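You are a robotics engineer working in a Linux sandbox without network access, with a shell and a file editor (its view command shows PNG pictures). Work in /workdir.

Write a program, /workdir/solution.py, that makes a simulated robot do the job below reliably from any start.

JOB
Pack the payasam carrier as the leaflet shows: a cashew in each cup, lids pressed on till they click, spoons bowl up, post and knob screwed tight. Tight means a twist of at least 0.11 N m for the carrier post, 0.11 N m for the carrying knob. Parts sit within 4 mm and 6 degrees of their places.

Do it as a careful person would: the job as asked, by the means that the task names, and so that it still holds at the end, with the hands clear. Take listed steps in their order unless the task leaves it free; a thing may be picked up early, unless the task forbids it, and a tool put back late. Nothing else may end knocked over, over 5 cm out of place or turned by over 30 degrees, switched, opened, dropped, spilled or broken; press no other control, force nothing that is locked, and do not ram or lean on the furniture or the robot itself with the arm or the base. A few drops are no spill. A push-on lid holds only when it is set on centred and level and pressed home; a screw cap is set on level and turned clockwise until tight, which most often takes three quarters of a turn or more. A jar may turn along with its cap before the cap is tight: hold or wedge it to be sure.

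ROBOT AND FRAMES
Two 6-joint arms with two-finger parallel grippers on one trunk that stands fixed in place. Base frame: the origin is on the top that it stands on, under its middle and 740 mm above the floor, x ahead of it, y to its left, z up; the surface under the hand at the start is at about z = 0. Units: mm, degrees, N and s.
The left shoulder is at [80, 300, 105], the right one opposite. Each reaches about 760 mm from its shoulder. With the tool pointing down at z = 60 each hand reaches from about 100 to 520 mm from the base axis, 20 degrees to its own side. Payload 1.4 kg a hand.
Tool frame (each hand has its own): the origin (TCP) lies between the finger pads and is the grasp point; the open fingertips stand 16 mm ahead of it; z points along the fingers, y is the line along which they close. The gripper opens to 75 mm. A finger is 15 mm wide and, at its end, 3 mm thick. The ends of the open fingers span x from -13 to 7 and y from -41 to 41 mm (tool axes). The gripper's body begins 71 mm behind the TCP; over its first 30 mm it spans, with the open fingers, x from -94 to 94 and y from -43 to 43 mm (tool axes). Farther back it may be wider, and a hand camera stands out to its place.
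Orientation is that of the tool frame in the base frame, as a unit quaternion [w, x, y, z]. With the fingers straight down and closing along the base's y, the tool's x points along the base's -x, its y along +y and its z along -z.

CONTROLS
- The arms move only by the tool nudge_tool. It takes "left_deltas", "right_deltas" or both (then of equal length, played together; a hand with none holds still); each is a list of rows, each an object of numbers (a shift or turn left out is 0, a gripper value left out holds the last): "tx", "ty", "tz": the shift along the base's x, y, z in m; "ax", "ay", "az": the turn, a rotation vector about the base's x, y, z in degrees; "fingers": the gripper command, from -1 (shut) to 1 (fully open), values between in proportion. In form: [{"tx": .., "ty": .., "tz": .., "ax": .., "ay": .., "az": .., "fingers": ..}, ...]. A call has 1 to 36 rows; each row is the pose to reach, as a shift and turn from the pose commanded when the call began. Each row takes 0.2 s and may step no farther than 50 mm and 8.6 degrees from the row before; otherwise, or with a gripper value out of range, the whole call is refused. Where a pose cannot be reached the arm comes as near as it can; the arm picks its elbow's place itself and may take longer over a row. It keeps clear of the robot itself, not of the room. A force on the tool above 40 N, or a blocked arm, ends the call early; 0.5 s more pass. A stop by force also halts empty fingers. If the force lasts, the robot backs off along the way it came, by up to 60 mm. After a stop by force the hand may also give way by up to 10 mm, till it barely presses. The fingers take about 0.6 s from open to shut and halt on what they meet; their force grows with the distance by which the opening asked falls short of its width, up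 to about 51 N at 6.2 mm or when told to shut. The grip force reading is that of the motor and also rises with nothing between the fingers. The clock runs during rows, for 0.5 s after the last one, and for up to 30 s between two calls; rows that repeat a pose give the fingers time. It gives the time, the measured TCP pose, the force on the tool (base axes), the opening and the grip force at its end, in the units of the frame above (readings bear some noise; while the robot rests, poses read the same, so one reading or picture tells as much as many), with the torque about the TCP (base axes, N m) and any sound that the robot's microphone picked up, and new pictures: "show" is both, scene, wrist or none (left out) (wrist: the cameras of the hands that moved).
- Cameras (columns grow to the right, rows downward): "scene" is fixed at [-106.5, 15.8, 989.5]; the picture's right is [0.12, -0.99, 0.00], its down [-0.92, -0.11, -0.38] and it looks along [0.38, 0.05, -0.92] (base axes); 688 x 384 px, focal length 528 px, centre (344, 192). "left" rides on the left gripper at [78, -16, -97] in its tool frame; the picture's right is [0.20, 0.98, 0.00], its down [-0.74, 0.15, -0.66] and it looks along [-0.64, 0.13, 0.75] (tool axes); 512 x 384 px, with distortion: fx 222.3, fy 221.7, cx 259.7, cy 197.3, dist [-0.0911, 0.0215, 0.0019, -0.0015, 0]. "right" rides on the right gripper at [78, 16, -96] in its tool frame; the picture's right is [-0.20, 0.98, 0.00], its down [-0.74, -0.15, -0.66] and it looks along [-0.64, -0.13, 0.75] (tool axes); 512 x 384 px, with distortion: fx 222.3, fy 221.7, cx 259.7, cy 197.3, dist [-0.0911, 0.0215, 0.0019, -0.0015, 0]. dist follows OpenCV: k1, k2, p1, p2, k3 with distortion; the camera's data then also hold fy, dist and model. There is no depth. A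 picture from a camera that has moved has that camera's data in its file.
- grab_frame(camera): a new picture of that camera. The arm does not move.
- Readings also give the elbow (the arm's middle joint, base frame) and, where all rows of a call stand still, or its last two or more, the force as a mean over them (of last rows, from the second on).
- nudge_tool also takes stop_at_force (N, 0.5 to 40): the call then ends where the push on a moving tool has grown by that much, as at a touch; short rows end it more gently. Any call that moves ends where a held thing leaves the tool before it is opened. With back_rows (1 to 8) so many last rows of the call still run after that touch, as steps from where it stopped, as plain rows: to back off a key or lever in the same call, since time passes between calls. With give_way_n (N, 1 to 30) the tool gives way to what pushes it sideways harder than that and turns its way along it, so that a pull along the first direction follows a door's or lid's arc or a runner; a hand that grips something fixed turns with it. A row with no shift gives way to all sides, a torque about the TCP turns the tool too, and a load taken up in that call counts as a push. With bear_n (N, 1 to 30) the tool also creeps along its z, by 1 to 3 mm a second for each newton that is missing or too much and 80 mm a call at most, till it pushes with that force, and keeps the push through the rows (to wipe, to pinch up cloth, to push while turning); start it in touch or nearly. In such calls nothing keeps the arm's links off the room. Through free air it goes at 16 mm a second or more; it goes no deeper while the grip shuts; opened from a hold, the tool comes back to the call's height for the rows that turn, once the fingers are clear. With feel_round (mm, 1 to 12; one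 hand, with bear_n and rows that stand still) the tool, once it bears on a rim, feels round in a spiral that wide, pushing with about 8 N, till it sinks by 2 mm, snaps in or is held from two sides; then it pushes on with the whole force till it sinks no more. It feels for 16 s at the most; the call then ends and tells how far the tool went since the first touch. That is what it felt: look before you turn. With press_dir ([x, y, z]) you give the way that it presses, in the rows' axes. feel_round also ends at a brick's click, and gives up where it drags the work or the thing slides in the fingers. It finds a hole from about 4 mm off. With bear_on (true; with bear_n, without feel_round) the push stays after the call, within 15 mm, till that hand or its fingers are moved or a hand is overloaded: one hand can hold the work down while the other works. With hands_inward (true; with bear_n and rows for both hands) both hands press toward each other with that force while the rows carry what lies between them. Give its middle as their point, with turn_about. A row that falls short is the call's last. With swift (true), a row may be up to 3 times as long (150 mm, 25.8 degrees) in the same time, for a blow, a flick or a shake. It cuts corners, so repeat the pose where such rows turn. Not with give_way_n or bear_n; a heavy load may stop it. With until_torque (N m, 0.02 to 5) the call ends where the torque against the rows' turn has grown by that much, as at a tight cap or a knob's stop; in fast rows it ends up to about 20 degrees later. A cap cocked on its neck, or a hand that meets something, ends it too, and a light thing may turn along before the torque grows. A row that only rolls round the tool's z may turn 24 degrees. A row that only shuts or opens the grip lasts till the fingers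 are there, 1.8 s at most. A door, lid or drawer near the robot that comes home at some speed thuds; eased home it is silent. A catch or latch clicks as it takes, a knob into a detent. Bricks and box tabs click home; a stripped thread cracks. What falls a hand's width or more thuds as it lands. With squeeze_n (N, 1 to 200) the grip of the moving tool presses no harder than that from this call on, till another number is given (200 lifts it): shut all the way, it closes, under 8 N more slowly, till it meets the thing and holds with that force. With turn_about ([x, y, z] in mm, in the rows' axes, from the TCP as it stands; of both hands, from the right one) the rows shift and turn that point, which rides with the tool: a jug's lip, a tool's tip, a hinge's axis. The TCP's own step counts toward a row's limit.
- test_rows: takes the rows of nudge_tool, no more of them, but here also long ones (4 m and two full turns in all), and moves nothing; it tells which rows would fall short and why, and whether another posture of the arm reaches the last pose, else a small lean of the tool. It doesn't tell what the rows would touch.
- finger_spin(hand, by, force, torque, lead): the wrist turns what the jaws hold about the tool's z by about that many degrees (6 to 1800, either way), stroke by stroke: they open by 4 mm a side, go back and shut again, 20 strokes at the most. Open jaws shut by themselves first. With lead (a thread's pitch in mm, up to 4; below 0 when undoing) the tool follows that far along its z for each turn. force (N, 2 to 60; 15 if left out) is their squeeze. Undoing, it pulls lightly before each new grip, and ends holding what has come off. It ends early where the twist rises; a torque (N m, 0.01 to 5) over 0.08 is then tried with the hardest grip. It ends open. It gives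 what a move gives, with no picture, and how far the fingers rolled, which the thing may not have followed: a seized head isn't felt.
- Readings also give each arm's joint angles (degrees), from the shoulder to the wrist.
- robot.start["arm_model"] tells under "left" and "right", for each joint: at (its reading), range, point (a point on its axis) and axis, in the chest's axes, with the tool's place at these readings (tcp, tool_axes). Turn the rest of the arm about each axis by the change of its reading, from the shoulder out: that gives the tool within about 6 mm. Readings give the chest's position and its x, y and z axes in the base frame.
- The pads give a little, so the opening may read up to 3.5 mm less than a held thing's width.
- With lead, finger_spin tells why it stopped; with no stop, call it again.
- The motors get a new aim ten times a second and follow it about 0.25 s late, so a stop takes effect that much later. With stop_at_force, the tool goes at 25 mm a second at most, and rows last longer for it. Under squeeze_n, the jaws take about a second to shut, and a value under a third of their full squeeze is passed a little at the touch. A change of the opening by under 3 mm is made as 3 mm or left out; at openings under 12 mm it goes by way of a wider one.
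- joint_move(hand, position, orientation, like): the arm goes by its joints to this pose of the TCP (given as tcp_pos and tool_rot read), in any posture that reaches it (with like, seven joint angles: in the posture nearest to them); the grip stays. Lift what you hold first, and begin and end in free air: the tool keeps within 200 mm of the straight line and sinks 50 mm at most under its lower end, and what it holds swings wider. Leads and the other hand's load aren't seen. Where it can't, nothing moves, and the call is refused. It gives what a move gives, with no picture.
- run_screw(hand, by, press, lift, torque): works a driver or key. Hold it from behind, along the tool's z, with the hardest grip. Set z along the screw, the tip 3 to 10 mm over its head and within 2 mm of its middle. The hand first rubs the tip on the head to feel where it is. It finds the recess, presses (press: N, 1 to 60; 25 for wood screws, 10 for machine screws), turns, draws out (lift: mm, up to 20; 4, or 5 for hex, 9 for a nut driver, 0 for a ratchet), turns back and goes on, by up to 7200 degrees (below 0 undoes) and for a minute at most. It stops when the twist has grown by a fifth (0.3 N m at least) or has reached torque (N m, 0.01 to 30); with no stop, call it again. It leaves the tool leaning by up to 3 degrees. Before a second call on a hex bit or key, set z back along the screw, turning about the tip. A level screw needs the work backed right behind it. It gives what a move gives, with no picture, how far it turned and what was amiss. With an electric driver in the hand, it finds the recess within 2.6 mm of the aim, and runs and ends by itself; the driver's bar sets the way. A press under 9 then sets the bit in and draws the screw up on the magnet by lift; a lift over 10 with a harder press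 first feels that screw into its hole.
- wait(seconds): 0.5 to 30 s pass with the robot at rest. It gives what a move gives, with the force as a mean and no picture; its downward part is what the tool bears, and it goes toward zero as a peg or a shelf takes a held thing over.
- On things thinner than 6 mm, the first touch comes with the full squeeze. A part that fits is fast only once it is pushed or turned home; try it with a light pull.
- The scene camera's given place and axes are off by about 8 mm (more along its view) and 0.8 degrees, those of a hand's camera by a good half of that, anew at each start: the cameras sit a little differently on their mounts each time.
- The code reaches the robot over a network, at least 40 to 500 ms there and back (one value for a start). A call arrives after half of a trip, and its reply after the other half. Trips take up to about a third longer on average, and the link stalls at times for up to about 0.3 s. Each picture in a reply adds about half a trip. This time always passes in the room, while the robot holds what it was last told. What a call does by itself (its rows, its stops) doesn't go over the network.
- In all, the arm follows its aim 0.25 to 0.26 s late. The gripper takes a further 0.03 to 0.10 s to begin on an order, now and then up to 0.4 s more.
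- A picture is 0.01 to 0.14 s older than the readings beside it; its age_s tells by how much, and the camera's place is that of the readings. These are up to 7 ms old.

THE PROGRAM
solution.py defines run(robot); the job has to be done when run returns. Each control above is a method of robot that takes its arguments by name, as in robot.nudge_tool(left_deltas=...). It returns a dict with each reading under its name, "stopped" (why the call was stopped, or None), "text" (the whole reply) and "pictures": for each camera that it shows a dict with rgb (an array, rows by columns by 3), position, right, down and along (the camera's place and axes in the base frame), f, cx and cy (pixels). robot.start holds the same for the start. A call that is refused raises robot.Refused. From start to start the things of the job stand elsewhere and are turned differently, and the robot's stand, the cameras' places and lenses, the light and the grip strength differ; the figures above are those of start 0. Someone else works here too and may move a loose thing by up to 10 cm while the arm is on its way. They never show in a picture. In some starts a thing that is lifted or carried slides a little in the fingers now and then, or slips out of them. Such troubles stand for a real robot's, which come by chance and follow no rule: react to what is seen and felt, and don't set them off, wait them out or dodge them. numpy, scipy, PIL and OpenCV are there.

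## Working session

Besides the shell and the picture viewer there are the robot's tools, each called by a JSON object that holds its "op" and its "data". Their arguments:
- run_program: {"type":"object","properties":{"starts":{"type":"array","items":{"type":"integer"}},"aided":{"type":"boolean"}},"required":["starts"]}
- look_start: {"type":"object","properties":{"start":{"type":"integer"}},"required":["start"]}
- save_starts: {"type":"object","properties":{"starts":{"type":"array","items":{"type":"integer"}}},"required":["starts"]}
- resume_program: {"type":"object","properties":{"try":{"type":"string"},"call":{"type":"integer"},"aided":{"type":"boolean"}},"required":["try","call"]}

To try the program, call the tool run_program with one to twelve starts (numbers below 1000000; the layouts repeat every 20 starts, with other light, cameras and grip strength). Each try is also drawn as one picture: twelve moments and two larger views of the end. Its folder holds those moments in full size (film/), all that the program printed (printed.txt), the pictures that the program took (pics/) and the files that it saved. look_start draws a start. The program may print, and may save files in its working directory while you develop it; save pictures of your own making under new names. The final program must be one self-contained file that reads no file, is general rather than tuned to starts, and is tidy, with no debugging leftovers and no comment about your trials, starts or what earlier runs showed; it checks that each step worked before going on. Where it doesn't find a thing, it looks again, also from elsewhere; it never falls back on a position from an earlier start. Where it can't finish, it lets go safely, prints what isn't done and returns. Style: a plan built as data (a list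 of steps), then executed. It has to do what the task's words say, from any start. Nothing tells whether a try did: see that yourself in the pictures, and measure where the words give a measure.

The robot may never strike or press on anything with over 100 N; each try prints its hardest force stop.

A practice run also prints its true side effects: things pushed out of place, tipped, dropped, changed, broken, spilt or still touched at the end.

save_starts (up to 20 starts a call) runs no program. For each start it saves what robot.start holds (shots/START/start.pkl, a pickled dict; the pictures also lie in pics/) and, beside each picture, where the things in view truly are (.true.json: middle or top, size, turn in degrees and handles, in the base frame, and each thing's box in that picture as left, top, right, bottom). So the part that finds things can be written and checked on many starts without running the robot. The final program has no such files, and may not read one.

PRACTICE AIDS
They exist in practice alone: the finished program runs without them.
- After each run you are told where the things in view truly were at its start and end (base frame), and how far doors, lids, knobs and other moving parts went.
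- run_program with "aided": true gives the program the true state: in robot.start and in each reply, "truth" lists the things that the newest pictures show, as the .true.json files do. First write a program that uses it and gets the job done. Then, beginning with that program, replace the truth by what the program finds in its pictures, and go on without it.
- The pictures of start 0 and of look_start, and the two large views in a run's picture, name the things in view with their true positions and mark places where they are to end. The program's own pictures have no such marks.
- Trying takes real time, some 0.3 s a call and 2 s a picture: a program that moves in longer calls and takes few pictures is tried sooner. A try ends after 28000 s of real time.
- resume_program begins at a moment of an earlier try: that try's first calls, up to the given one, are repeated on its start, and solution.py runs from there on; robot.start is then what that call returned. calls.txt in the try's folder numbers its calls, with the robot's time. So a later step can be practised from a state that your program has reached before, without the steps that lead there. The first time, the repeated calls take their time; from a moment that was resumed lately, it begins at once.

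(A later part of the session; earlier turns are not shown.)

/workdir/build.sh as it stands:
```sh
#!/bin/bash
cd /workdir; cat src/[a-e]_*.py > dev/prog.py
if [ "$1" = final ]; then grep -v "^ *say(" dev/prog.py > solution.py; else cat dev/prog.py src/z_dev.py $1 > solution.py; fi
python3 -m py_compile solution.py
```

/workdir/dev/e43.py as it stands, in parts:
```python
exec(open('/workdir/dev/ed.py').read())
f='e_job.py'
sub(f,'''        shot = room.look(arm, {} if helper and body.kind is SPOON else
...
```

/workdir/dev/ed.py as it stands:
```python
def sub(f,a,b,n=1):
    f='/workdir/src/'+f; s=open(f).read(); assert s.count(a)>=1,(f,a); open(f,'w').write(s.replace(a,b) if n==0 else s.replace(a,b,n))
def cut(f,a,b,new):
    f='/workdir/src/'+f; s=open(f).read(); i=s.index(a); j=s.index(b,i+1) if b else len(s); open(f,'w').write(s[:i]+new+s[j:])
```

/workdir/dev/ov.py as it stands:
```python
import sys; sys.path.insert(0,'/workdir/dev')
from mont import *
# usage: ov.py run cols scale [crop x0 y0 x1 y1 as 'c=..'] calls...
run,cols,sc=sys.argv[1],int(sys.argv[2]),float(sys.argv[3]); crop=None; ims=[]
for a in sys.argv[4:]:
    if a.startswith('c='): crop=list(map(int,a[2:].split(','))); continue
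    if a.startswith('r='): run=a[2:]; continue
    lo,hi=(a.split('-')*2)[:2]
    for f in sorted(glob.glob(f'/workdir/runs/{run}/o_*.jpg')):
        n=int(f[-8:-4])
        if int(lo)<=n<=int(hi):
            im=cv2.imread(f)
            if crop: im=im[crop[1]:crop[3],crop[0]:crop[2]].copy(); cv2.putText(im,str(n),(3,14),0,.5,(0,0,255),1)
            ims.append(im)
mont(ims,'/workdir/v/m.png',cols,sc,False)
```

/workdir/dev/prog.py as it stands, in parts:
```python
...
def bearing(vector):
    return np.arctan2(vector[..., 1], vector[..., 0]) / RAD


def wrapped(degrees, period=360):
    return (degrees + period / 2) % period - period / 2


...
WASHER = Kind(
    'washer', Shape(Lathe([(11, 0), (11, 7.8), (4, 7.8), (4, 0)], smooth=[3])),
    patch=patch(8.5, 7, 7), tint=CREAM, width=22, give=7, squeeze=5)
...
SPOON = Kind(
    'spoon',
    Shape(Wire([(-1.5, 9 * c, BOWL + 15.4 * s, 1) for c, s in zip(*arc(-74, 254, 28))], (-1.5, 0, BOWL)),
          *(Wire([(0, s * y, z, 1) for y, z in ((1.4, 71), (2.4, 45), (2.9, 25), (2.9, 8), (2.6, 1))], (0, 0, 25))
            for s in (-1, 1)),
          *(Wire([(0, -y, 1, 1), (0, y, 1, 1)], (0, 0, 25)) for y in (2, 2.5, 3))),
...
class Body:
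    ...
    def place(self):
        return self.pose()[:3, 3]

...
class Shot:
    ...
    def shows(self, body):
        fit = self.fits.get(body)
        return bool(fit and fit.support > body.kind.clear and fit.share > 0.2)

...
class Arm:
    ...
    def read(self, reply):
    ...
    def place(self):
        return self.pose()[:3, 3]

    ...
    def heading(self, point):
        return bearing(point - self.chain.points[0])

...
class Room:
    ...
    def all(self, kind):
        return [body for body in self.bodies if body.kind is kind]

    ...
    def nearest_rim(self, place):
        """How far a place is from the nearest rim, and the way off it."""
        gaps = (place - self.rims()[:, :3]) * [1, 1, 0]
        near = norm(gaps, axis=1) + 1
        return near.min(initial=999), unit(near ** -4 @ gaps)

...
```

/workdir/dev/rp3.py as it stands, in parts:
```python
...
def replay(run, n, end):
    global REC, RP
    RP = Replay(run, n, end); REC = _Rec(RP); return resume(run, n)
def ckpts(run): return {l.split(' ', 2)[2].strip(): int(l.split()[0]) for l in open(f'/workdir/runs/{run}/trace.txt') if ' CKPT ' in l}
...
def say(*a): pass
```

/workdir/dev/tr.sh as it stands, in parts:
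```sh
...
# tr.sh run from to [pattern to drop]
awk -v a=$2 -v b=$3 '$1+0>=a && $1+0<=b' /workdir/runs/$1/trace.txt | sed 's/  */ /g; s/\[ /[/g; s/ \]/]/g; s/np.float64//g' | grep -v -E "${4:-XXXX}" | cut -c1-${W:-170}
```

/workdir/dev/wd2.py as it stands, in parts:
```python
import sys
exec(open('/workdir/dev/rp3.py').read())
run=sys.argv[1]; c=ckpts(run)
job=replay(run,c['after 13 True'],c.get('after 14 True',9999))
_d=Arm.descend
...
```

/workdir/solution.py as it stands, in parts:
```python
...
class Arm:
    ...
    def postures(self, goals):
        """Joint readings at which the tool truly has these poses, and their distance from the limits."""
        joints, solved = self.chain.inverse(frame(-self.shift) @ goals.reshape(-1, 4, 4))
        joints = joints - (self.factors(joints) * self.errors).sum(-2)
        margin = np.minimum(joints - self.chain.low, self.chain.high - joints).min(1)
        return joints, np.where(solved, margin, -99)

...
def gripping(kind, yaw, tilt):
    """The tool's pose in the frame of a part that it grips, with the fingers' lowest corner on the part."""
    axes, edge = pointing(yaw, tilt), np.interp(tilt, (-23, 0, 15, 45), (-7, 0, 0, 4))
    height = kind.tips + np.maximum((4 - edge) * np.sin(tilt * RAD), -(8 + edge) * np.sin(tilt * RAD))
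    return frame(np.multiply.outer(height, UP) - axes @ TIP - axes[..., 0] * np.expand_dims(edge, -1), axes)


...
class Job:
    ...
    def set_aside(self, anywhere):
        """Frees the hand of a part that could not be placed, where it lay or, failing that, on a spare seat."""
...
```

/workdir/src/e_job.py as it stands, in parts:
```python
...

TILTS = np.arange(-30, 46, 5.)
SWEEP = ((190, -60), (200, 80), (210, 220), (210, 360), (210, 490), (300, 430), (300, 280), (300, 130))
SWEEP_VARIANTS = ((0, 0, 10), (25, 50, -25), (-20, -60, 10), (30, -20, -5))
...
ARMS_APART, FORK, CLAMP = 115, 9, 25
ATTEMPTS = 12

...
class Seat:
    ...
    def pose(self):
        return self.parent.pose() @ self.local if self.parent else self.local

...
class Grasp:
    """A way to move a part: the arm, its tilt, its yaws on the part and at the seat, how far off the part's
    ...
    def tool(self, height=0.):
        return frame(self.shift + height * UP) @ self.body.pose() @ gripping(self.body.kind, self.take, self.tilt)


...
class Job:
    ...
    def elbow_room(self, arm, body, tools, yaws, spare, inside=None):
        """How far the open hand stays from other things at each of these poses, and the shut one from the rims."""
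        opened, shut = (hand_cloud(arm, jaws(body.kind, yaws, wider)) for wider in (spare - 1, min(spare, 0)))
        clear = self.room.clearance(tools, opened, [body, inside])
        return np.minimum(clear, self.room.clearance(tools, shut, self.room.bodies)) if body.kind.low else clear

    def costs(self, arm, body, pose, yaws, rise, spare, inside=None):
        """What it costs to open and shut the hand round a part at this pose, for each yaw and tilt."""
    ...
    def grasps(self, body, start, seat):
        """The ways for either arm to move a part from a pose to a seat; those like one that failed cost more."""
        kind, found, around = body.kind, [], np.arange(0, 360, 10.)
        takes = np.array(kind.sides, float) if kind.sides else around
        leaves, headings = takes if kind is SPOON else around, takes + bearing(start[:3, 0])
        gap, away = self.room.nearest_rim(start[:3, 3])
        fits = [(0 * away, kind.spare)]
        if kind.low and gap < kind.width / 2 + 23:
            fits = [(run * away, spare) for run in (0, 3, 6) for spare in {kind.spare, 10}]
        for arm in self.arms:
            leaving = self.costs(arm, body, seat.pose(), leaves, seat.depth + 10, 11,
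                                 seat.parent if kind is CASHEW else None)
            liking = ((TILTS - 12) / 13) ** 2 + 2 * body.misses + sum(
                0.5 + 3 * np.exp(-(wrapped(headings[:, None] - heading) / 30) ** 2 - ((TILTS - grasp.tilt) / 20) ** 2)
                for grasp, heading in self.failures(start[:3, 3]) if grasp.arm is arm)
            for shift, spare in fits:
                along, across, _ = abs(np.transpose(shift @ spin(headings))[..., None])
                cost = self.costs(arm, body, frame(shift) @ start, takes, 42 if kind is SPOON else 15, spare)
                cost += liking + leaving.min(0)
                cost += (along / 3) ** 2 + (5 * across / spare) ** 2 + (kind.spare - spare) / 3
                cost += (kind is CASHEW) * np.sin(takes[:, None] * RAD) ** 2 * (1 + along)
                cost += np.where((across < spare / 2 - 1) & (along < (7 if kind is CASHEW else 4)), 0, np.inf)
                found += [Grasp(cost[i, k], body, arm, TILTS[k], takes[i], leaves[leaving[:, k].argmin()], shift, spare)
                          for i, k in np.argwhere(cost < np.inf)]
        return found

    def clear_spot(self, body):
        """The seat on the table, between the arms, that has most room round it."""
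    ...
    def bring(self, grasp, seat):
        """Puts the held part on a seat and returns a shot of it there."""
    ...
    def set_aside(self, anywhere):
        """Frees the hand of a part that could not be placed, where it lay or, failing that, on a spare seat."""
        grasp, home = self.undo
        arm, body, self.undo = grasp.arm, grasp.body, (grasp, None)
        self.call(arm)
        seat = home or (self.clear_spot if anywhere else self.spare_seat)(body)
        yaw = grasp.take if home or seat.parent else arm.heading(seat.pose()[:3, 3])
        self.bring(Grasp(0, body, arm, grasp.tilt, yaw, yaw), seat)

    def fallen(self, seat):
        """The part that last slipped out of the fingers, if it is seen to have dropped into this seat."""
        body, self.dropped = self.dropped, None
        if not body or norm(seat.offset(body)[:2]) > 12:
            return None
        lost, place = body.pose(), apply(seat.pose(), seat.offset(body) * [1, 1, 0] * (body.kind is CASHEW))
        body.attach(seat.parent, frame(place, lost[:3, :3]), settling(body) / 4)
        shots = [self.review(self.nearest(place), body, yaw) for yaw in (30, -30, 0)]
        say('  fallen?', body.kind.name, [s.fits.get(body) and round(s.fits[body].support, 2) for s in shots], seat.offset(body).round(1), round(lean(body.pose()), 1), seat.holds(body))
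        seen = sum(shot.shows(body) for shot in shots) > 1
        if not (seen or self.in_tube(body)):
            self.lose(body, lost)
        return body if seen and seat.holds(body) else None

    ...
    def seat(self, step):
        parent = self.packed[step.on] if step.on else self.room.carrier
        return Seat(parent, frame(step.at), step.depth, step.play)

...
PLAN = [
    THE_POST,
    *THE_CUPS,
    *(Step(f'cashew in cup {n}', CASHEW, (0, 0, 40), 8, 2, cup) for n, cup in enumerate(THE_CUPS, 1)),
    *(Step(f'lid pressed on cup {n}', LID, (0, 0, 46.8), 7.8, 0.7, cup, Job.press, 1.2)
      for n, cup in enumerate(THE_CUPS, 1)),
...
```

```bash
cd /workdir; python3 dev/ov.py 048_start279 3 0.85 828 831 851 879 886 891 964 978 980 2>&1 | tail -1; cat > /tmp/g.py <<'E'
exec(open('/workdir/dev/rp3.py').read())
for run in ('048_start279','046_start259','044_start99'):
    c=ckpts(run); job=replay(run,c['after 13 True'],9999); room=job.room
    w=room.all(WASHER)[0]
    print(run,w.place().round(1),[(p[:2,3].round(1),round(bearing(p[:3,0]),1),h.round(1)) for p,h in room.trays],room.nearest_rim(w.place()),[ (b.kind.name,b.place().round()) for b in room.bodies if norm(b.place()-w.place())<150])
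    gs=sorted(job.grasps(w,w.pose(),job.seat(PLAN[14])),key=lambda g:g.cost)
    for g in gs[:8]+gs[8::max(len(gs)//8,1)]: print('  ',round(g.cost,1),g.arm.name,g.tilt,round(wrapped(g.take+bearing(w.pose()[:3,0]))),g.shift.round(1),g.spare,job.elbow_room(g.arm,w,g.tool(),g.take,g.spare).round(1))
    s=job.clear_spot(w); arm=room.arms[1]; yaws=np.arange(0,360,10.)
    C=job.costs(arm,w,s.pose(),yaws,25,11); print(s.pose()[:3,3],[(t,yaws[C[:,k].argmin()],C[:,k].min().round(1)) for k,t in enumerate(TILTS)])
print(arm.chain.low,arm.chain.high)
E
OMP_NUM_THREADS=1 python3 /tmp/g.py 2>&1 | sed 's/np.float64//g'; grep -ho '"name": "teal tray"[^}]*' shots/19/pics/*.true.json | head -3 | cut -c1-200
```

```text
048_start279 [ 191.7 -306.1   -0.2] [(array([ 325., -341.]), (0.0), array([117., 143.])), (array([324., 188.]), (90.0), array([146., 118.]))] ((17.820760201009872), array([-0.99998539, -0.00540544,  0.        ])) [('washer', array([ 192., -306.,   -0.]))]
   28.2 right -25.0 0 [-3. -0.  0.] 15 [0.3]
   29.1 right -20.0 0 [-3. -0.  0.] 15 [0.1]
   29.3 right 20.0 -30 [-3. -0.  0.] 10 [0.4]
   29.4 right 15.0 -30 [-3. -0.  0.] 10 [0.4]
   29.9 right -25.0 0 [-3. -0.  0.] 10 [0.3]
   30.7 right 25.0 -30 [-3. -0.  0.] 10 [0.2]
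   30.8 right -20.0 0 [-3. -0.  0.] 10 [0.1]
   32.1 right 30.0 -30 [-3. -0.  0.] 10 [0.1]
   32.3 right -10.0 0 [-0. -0.  0.] 15 [0.1]
   33.9 right -10.0 0 [-0. -0.  0.] 10 [0.1]
   35.2 right -5.0 0 [-0. -0.  0.] 10 [0.9]
   36.7 right -10.0 -10 [-3. -0.  0.] 10 [0.1]
   37.2 right -10.0 10 [-3. -0.  0.] 15 [0.1]
   38.6 right -5.0 -10 [-3. -0.  0.] 10 [0.9]
   48.4 right -5.0 -140 [-3. -0.  0.] 10 [0.]
[170.   0.   0.] [((-30.0), (140.0), (1.4)), ((-25.0), (130.0), (1.0)), ((-20.0), (120.0), (0.7)), ((-15.0), (100.0), (0.3)), ((-10.0), (70.0), (0.0)), ((-5.0), (70.0), (0.0)), ((0.0), (70.0), (0.0)), ((5.0), (70.0), (0.0)), ((10.0), (70.0), (0.0)), ((15.0), (70.0), (0.0)), ((20.0), (70.0), (0.0)), ((25.0), (70.0), (0.0)), ((30.0), (70.0), (0.0)), ((35.0), (70.0), (0.0)), ((40.0), (70.0), (0.0)), ((45.0), (70.0), (6.4))]
046_start259 [ 191.4 -306.1   -0.3] [(array([ 326., -341.]), (90.0), array([143., 116.])), (array([326., 188.]), (90.0), array([146., 118.]))] ((20.13827372518408), array([-0.99997881, -0.00651047,  0.        ])) [('washer', array([ 191., -306.,   -0.]))]
   21.7 right 20.0 -40 [-3. -0.  0.] 10 [1.1]
   22.2 right -20.0 0 [-3. -0.  0.] 15 [2.1]
   22.8 right 15.0 -40 [-3. -0.  0.] 10 [0.3]
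   23.3 right 15.0 80 [-6. -0.  0.] 15 [0.1]
   23.6 right 20.0 80 [-6. -0.  0.] 15 [0.1]
   23.7 right 25.0 -30 [-3. -0.  0.] 10 [2.5]
   23.8 right -20.0 0 [-3. -0.  0.] 10 [2.1]
   23.9 right 20.0 -30 [-3. -0.  0.] 15 [1.5]
   24.4 right 25.0 80 [-6. -0.  0.] 15 [0.1]
   26.1 right 30.0 -30 [-3. -0.  0.] 15 [1.4]
   28.5 right 0.0 -120 [-3. -0.  0.] 10 [0.3]
   31.1 right 0.0 -130 [-3. -0.  0.] 10 [0.9]
   33.0 right 0.0 120 [-6. -0.  0.] 15 [0.4]
   34.6 right -10.0 10 [-0. -0.  0.] 15 [0.]
   37.2 right -5.0 130 [-3. -0.  0.] 10 [0.8]
   40.9 right -5.0 -140 [-3. -0.  0.] 10 [2.2]
[170.   0.   0.] [((-30.0), (140.0), (1.4)), ((-25.0), (130.0), (1.1)), ((-20.0), (120.0), (0.7)), ((-15.0), (100.0), (0.4)), ((-10.0), (70.0), (0.0)), ((-5.0), (70.0), (0.0)), ((0.0), (70.0), (0.0)), ((5.0), (70.0), (0.0)), ((10.0), (70.0), (0.0)), ((15.0), (70.0), (0.0)), ((20.0), (70.0), (0.0)), ((25.0), (70.0), (0.0)), ((30.0), (70.0), (0.0)), ((35.0), (70.0), (0.0)), ((40.0), (70.0), (0.0)), ((45.0), (70.0), (6.4))]
044_start99 [ 188.7 -304.9    0.2] [(array([327., 187.]), (90.0), array([147., 119.])), (array([ 325., -341.]), (90.0), array([143., 117.]))] ((20.777165178965532), array([-0.99997606, -0.00691974,  0.        ])) [('washer', array([ 189., -305.,    0.]))]
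   21.3 right 15.0 -40 [-3. -0.  0.] 15 [0.3]
   21.3 right 20.0 -40 [-3. -0.  0.] 10 [1.5]
   21.4 right 15.0 -40 [-3. -0.  0.] 10 [0.8]
   21.5 right 25.0 -30 [-3. -0.  0.] 10 [3.2]
   21.6 right 15.0 80 [-6. -0.  0.] 15 [0.5]
   21.6 right 15.0 90 [-6. -0.  0.] 15 [0.6]
   21.8 right 20.0 -30 [-3. -0.  0.] 15 [2.]
   21.8 right 15.0 -90 [-6. -0.  0.] 15 [0.5]
   22.0 right 15.0 -80 [-6. -0.  0.] 15 [0.4]
   23.8 right 20.0 60 [-3. -0.  0.] 10 [0.1]
   25.5 right 15.0 -110 [-6. -0.  0.] 15 [0.1]
   27.9 right -10.0 -90 [-6. -0.  0.] 15 [0.5]
   29.7 right -25.0 -10 [-3. -0.  0.] 10 [0.6]
   32.0 right 40.0 -30 [-3. -0.  0.] 15 [1.8]
   34.5 right -10.0 -10 [-0. -0.  0.] 10 [0.5]
   38.4 right -5.0 -10 [-0. -0.  0.] 15 [0.3]
[170.   0.   0.] [((-30.0), (140.0), (1.4)), ((-25.0), (130.0), (1.0)), ((-20.0), (120.0), (0.7)), ((-15.0), (100.0), (0.4)), ((-10.0), (70.0), (0.0)), ((-5.0), (70.0), (0.0)), ((0.0), (70.0), (0.0)), ((5.0), (70.0), (0.0)), ((10.0), (70.0), (0.0)), ((15.0), (70.0), (0.0)), ((20.0), (70.0), (0.0)), ((25.0), (70.0), (0.0)), ((30.0), (70.0), (0.0)), ((35.0), (70.0), (0.0)), ((40.0), (70.0), (0.0)), ((45.0), (70.0), (6.4))]
[-148.  -88.   22.  -88.    2. -118.] [173. 118. 175.  88. 178. 118.]
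```

View /workdir/v/m.png

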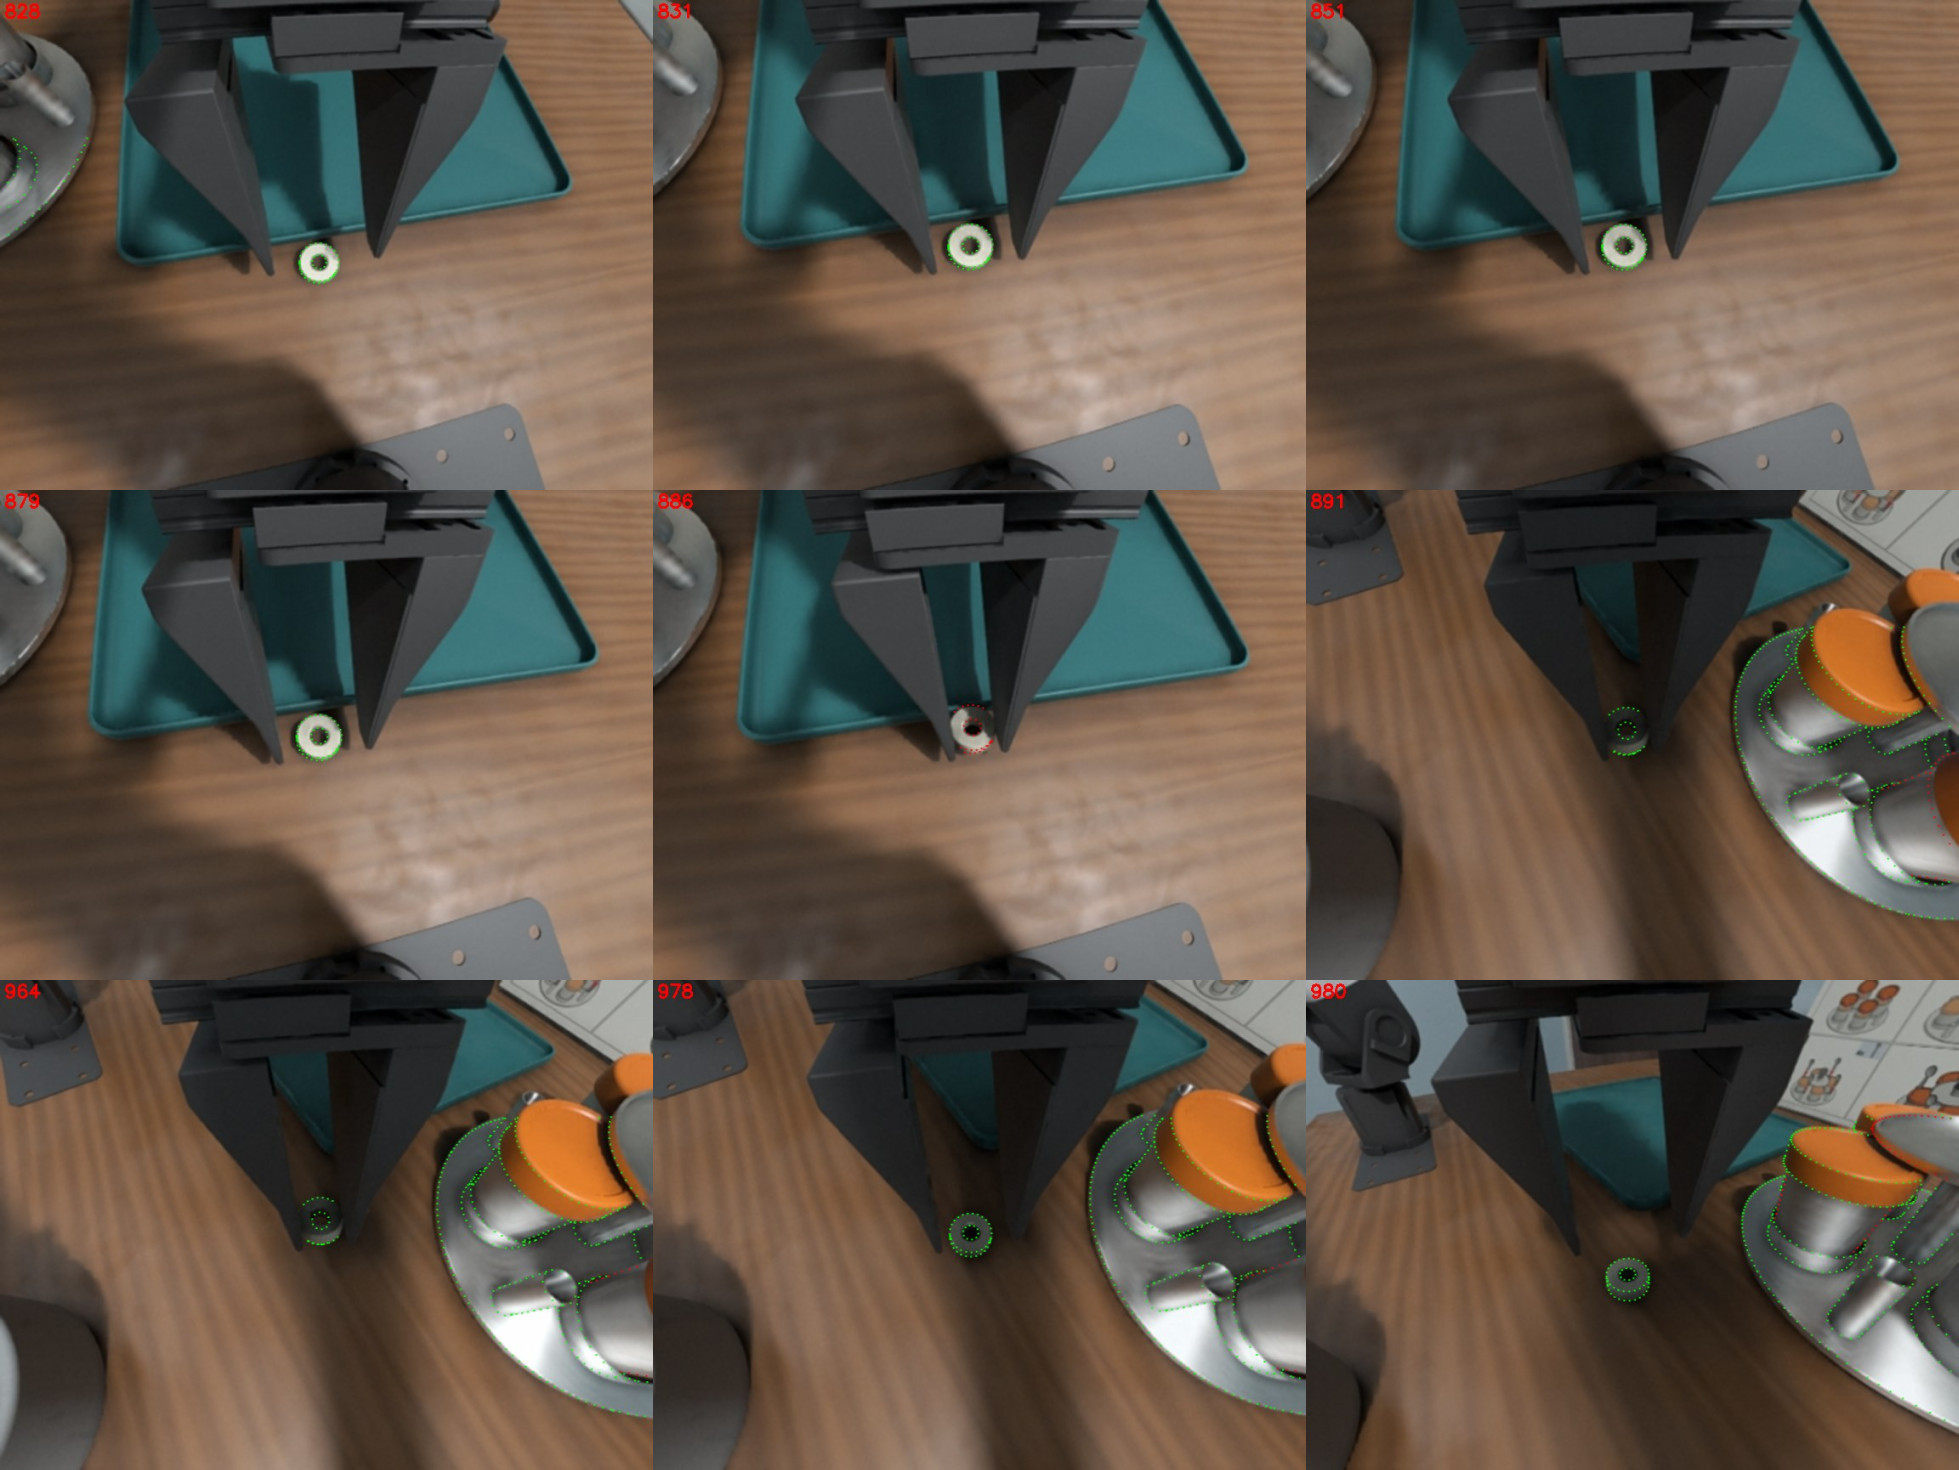

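```bash
cd /workdir; cat > /tmp/e2.py <<'E'
exec(open('/workdir/dev/ed.py').read())
f='e_job.py'
sub(f,"""        yaw = grasp.take if home or seat.parent else arm.heading(seat.pose()[:3, 3])
        self.bring(Grasp(0, body, arm, grasp.tilt, yaw, yaw), seat)
""","""        yaws = np.array([grasp.take]) if home or seat.parent else arm.heading(seat.pose()[:3, 3]) + AROUND
        yaw = yaws[self.costs(arm, body, seat.pose(), yaws, 25, 11)[:, TILTS == grasp.tilt].argmin()]
        self.bring(Grasp(0, body, arm, grasp.tilt, yaw, yaw), seat)
""")
sub(f,"TILTS = np.arange(-30, 46, 5.)\n","TILTS, AROUND = np.arange(-30, 46, 5.), np.arange(0, 360, 10.)\n")
sub(f,"""        kind, found, around = body.kind, [], np.arange(0, 360, 10.)
        takes = np.array(kind.sides, float) if kind.sides else around
        leaves, headings = takes if kind is SPOON else around, takes + bearing(start[:3, 0])
""","""        kind, found = body.kind, []
        takes = np.array(kind.sides, float) if kind.sides else AROUND
        leaves, headings = takes if kind is SPOON else AROUND, takes + bearing(start[:3, 0])
""")
sub(f,"seen = sum(shot.shows(body) for shot in shots) > 1","seen = sum(shot.shows(body) and shot.fits[body].support > 0.3 for shot in shots) > 1")
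sub(f,"ATTEMPTS = 12","ATTEMPTS = 16")
E
python3 /tmp/e2.py; ./build.sh; for r in 048_start100 048_start279; do echo == $r; awk '/STEP 16/,0' runs/$r/trace.txt | grep -E "STEP|ROUTE|slid|down|canted|placed|TROUBLE|TRUE|seen" | cut -c1-150; done
```

```text
== 048_start100
1056 STEP 16 spoon in tube 1
1062 ROUTE spoon [ 412. -236.    4.] [390.  72.   6.] 2.6 right 30.0 2 0.0 [-0.  0.  0.] direct
1099   seen [ 0.5  0.1 28.4] 0.4
1105   slid [5.1 0.8 4. ] 1.7 [-4.  -6.3 -3.2]
1107   down [ 4.3 -0.1 -0.1] [ 1.  -0.5 87.4] [3.3 6.5 3.2]
1113   canted [9.  0.1 0. ] [ 5.2 -1.3 87.5] [-0.3  0.8 -0.1]
1118   placed [ 0.5 -0.2  0. ] [ 4.9 -0.5] 3.4 0.45
1118 TRUE spoon [ 3. -1.] 59.0 tilt 4 yaw 0
1118 STEP 17 spoon in tube 2
1118 ROUTE spoon [ 406. -189.    4.] [312.  -6.   7.] 1.1 right 20.0 1 0.0 [-0. -0.  0.] relay
1147   seen [ 0.3 -0.4 30.1] 1.7
1149   slid [ 4.6 -0.1  4. ] 1.3 [1.4 2.3 1.7]
1151   down [3.6 0.2 1.2] [ 0.8 -0.3 88.8] [4.  5.1 4.6]
1158   canted [10.8  1.   1.1] [ 7.  -1.1 88.6] [-2.  -0.1  0.5]
1163 ROUTE spoon [311.  -7.   7.] [312. 150.   7.] 1.4 left 20.0 0 0.0 [-0.  0.  0.] direct
1190   seen [ 0.3  0.2 29.7] 0.5
1192   slid [ 3.9 -0.2  3.5] 1.2 [ 1.3 -0.6  1.8]
1194   down [ 4.7 -0.4  0.6] [ 1.2 -0.1 88.1] [ 4.9 -2.7  3.7]
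1199   canted [ 8.2 -0.2  0.4] [ 3.9  0.9 87.9] [-0.4 -1.1  1.8]
1204   placed [ 5.5  0.1 -0. ] [-9.4  0.6] 9.2 0.4
1207   placed [ 5.5  0.1 -0. ] [-9.4  0.7] 9.2 0.49
1209   placed [6.1 0.3 0. ] [-9.5  0.7] 9.6 0.31
1211   placed [6.1 0.4 0. ] [-9.5  0.7] 9.6 0.24
1211 TROUBLE the spoon does not sit right
1213 ROUTE spoon [318. 150.   7.] [312. 150.   7.] 0.6 left 10.0 1 0.0 [ 0. -0.  0.] direct
1238   seen [-0.2 -0.2 30.8] 0.1
1240   slid [4.  0.4 3.9] 1.3 [ 1.  -0.3  1.9]
1242   down [ 3.9  0.  -0.3] [ 0.4 -0.3 87.3] [ 2.3 -0.2  4.6]
1251   canted [ 8.4 -0.3 -0.2] [ 4.3  0.3 87.3] [ 0.2 -1.7  6. ]
1256   placed [ 2.5 -0.   0. ] [2.3 0.3] 0.6 0.51
1256 TRUE spoon [2. 0.] 59.0 tilt 0 yaw 1
1256 STEP 18 spoon in tube 3
1263 ROUTE spoon [ 406. -139.    4.] [234.  72.   8.] 2.3 right 20.0 1 0.0 [-0. -0.  0.] direct
1290   seen [ 0.2 -0.5 25.7] 0.9
1293   slid [5.9 1.3 3.4] 2.0 [-0.3 -0.7  1.1]
1295   down [ 4.3  1.  -0.7] [ 0.6  0.2 86.8] [0.7 0.9 2.9]
1303   canted [ 8.1  1.8 -0.8] [ 5.4 -0.2 86.8] [-2.7 -1.1  2. ]
1308   placed [-1.1  0.6  0. ] [ 5.9 -1.3] 5.4 0.47
1311   placed [-0.2  0.   0. ] [ 6.6 -1.9] 5.3 0.45
1313   placed [-0.2  0.7 -0. ] [ 6.4 -1.7] 5.2 0.34
1315   placed [-0.2  0.7 -0.1] [ 6.2 -1.6] 5.1 0.32
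1315 TROUBLE the spoon does not sit right
1317 ROUTE spoon [234.  72.   8.] [234.  72.   8.] 1.7 left 10.0 3 0.0 [-0. -0.  0.] direct
1345   seen [-0.2  0.5 28.5] 0.9
1349   slid [3.5 0.  2.8] 1.3 [ 1.6 -2.2 -0.3]
1351   down [ 4.4 -0.7  0. ] [ 0.5 -0.2 87.5] [-0.1  0.8  4.4]
1356   canted [ 8.1 -0.3 -0.6] [ 4.3  0.5 86.9] [-3.5  2.2  0.8]
1361   placed [3.3 0.1 0. ] [ 2.2 -0.3] 0.2 0.34
1361 TRUE spoon [2. 0.] 59.0 tilt 0 yaw -2
1361 STEP 19 spoon in tube 4
1361 ROUTE spoon [407. -89.   4.] [312.  -6.   7.] 1.3 right 20.0 4 0.0 [-0. -0.  0.] direct
1386   seen [ 3.3 -0.3 28.9] 2.7
1388   slid [ 5.4 -0.1  3.7] 1.8 [1.7 3.9 1.7]
1390   down [5.2 0.1 0.1] [ 1.6 -0.2 87.7] [1.6 4.1 5.5]
1397   canted [8.2 0.4 0.3] [ 4.4 -0.9 87.8] [0.3 4.7 5.2]
1405   placed [ 0.  -0.1  0. ] [ 5.3 -0.5] 4.2 0.35
1405 TRUE spoon [3. 0.] 59.0 tilt 3 yaw -6
== 048_start279
1253 STEP 16 spoon in tube 1
1259 ROUTE spoon [ 411. -339.    3.] [393. -79.   7.] 0.4 right 15.0 2 0.0 [-0. -0.  0.] direct
1286   seen [ 1.8 -1.2 28.4] 2.2
1290   slid [ 5.3 -0.4  4.6] 1.8 [ 2.8  3.  -0.2]
1292   down [ 5.3  0.2 -0.3] [ 1.4  0.1 87.2] [4.9 4.3 3.8]
1299   canted [11.4  1.  -0. ] [ 6.5 -0.6 87.4] [1.6 1.5 1.2]
1304   placed [ 2.6 -0.2 -0.1] [6.2 0.1] 3.0 0.31
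1307   placed [1.2 1.4 0. ] [ 7.3 -1.5] 5.0 0.45
1309   placed [1.2 1.2 0.2] [ 7.5 -1.6] 5.1 0.4
1311   placed [1.3 1.2 0.3] [ 7.5 -1.5] 5.0 0.44
1311 TROUBLE the spoon does not sit right
1313 ROUTE spoon [394. -78.   7.] [393. -79.   7.] 1.0 right 20.0 0 0.0 [0. 0. 0.] direct
1339   seen [ 0.7 -1.1 29.8] 1.4
1342   slid [ 3.8 -0.   4.2] 1.4 [ 0.9 -0.1 -0.2]
1344   down [ 4.3  0.4 -0.3] [ 0.8  0.3 87.3] [-1.3 -1.   1.4]
1348   canted [ 8.6  0.5 -0.4] [ 4.3 -0.2 87.1] [0.3 0.3 3.6]
1353   placed [ 4.8 -0.6 -0. ] [3.6 0.2] 0.6 0.38
1353 TRUE spoon [3. 0.] 59.0 tilt 2 yaw 0
1353 STEP 17 spoon in tube 2
1353 ROUTE spoon [ 409. -288.    4.] [315.  -1.   7.] 1.1 right 20.0 4 0.0 [-0. -0.  0.] direct
1383   seen [-1.  -1.3 28.5] 1.0
1389   slid [5.  0.  4.9] 1.7 [-2.2 -5.  -3.2]
1391   down [4.6 0.2 0.1] [ 1.   0.1 87.6] [1.1 1.  4.5]
1394   canted [7.7 0.5 0. ] [ 3.8 -0.  87.5] [-0.5  2.7  3.2]
1399   placed [ 0.7 -0.1  0. ] [ 4.6 -0.3] 3.2 0.24
1399 TRUE spoon [3. 0.] 59.0 tilt 2 yaw 4
1399 STEP 18 spoon in tube 3
1406 ROUTE spoon [ 414. -389.    4.] [237. -79.   8.] 0.8 right 10.0 2 0.0 [-0.  0.  0.] direct
1436   seen [ 0.8 -0.1 31. ] 0.6
1439   slid [5.3 1.  4.7] 1.9 [-0.5 -0.3  2.1]
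1441   down [6.  1.3 2. ] [ 1.9  0.9 89.5] [0.6 1.3 6.3]
1446   canted [6.5 2.2 2. ] [ 3.8  0.5 89.6] [0.5 5.5 5.7]
1451   placed [ 1.5 -0.4 -0. ] [ 2.9 -0.1] 1.6 0.35
1451 TRUE spoon [2. 1.] 59.0 tilt 0 yaw -1
1451 STEP 19 spoon in tube 4
1451 ROUTE spoon [ 409. -238.    4.] [ 315. -157.    7.] 0.6 right 20.0 3 0.0 [-0. -0.  0.] direct
1479   seen [-0.7 -1.1 29.4] 0.9
1482   slid [ 4.8 -0.4  4.3] 1.7 [ 0.6 -1.9  2.6]
1484   down [4.5 0.1 0.1] [ 1.   0.3 87.6] [0.9 0.5 3.3]
1487   canted [ 7.6 -0.2 -0.4] [ 3.7 -0.8 87.1] [1.8 3.5 3.9]
1492   placed [ 0.2 -0.2  0. ] [ 4.7 -0.5] 3.6 0.45
1492 TRUE spoon [3. 0.] 59.0 tilt 2 yaw 0
```

```bash
cd /workdir; cat > /tmp/g.py <<'E'
exec(open('/workdir/dev/rp3.py').read())
run='048_start279'; c=ckpts(run); job=replay(run,c['after 13 True'],9999); room=job.room
w=room.all(WASHER)[0]; g=min(job.grasps(w,w.pose(),job.seat(PLAN[14])),key=lambda g:g.cost)
Job.call=lambda *a:None
Job.bring=lambda s,gr,seat: print(gr.tilt,gr.take,seat.pose()[:3,3],gr.arm.postures(seat.pose()@gripping(WASHER,gr.leave,gr.tilt))[1])
for home in (None,job.home(w)):
    job.undo=g,home; job.set_aside(False)
s=room.all(SPOON)[0]; g=min(job.grasps(s,s.pose(),job.seat(PLAN[16])),key=lambda g:g.cost)
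for anyw in (False,True):
    job.undo=g,None; job.set_aside(anyw)
E
OMP_NUM_THREADS=1 python3 /tmp/g.py; ./build.sh final; awk 'length>120' solution.py | wc -l; grep -c "say(" solution.py; python3 -m pyflakes solution.py 2>&1 | head -5; cp solution.py dev/final2.py; md5sum solution.py
```

```text
-25.0 129.8867003891983 [170.   0.   0.] [13.3544783]
-25.0 0.0 [ 191.73190968 -306.10111535   -0.15877395] [19.54296489]
15.0 0.0 [ 315.46550256 -156.69401738    7.24801712] [44.56571027]
15.0 69.8867003891983 [170.   0.   0.] [48.10116694]
0
0
python3.13: No module named pyflakes
3e15bf9a7d2ce5b42725c978613f2599  solution.py
```

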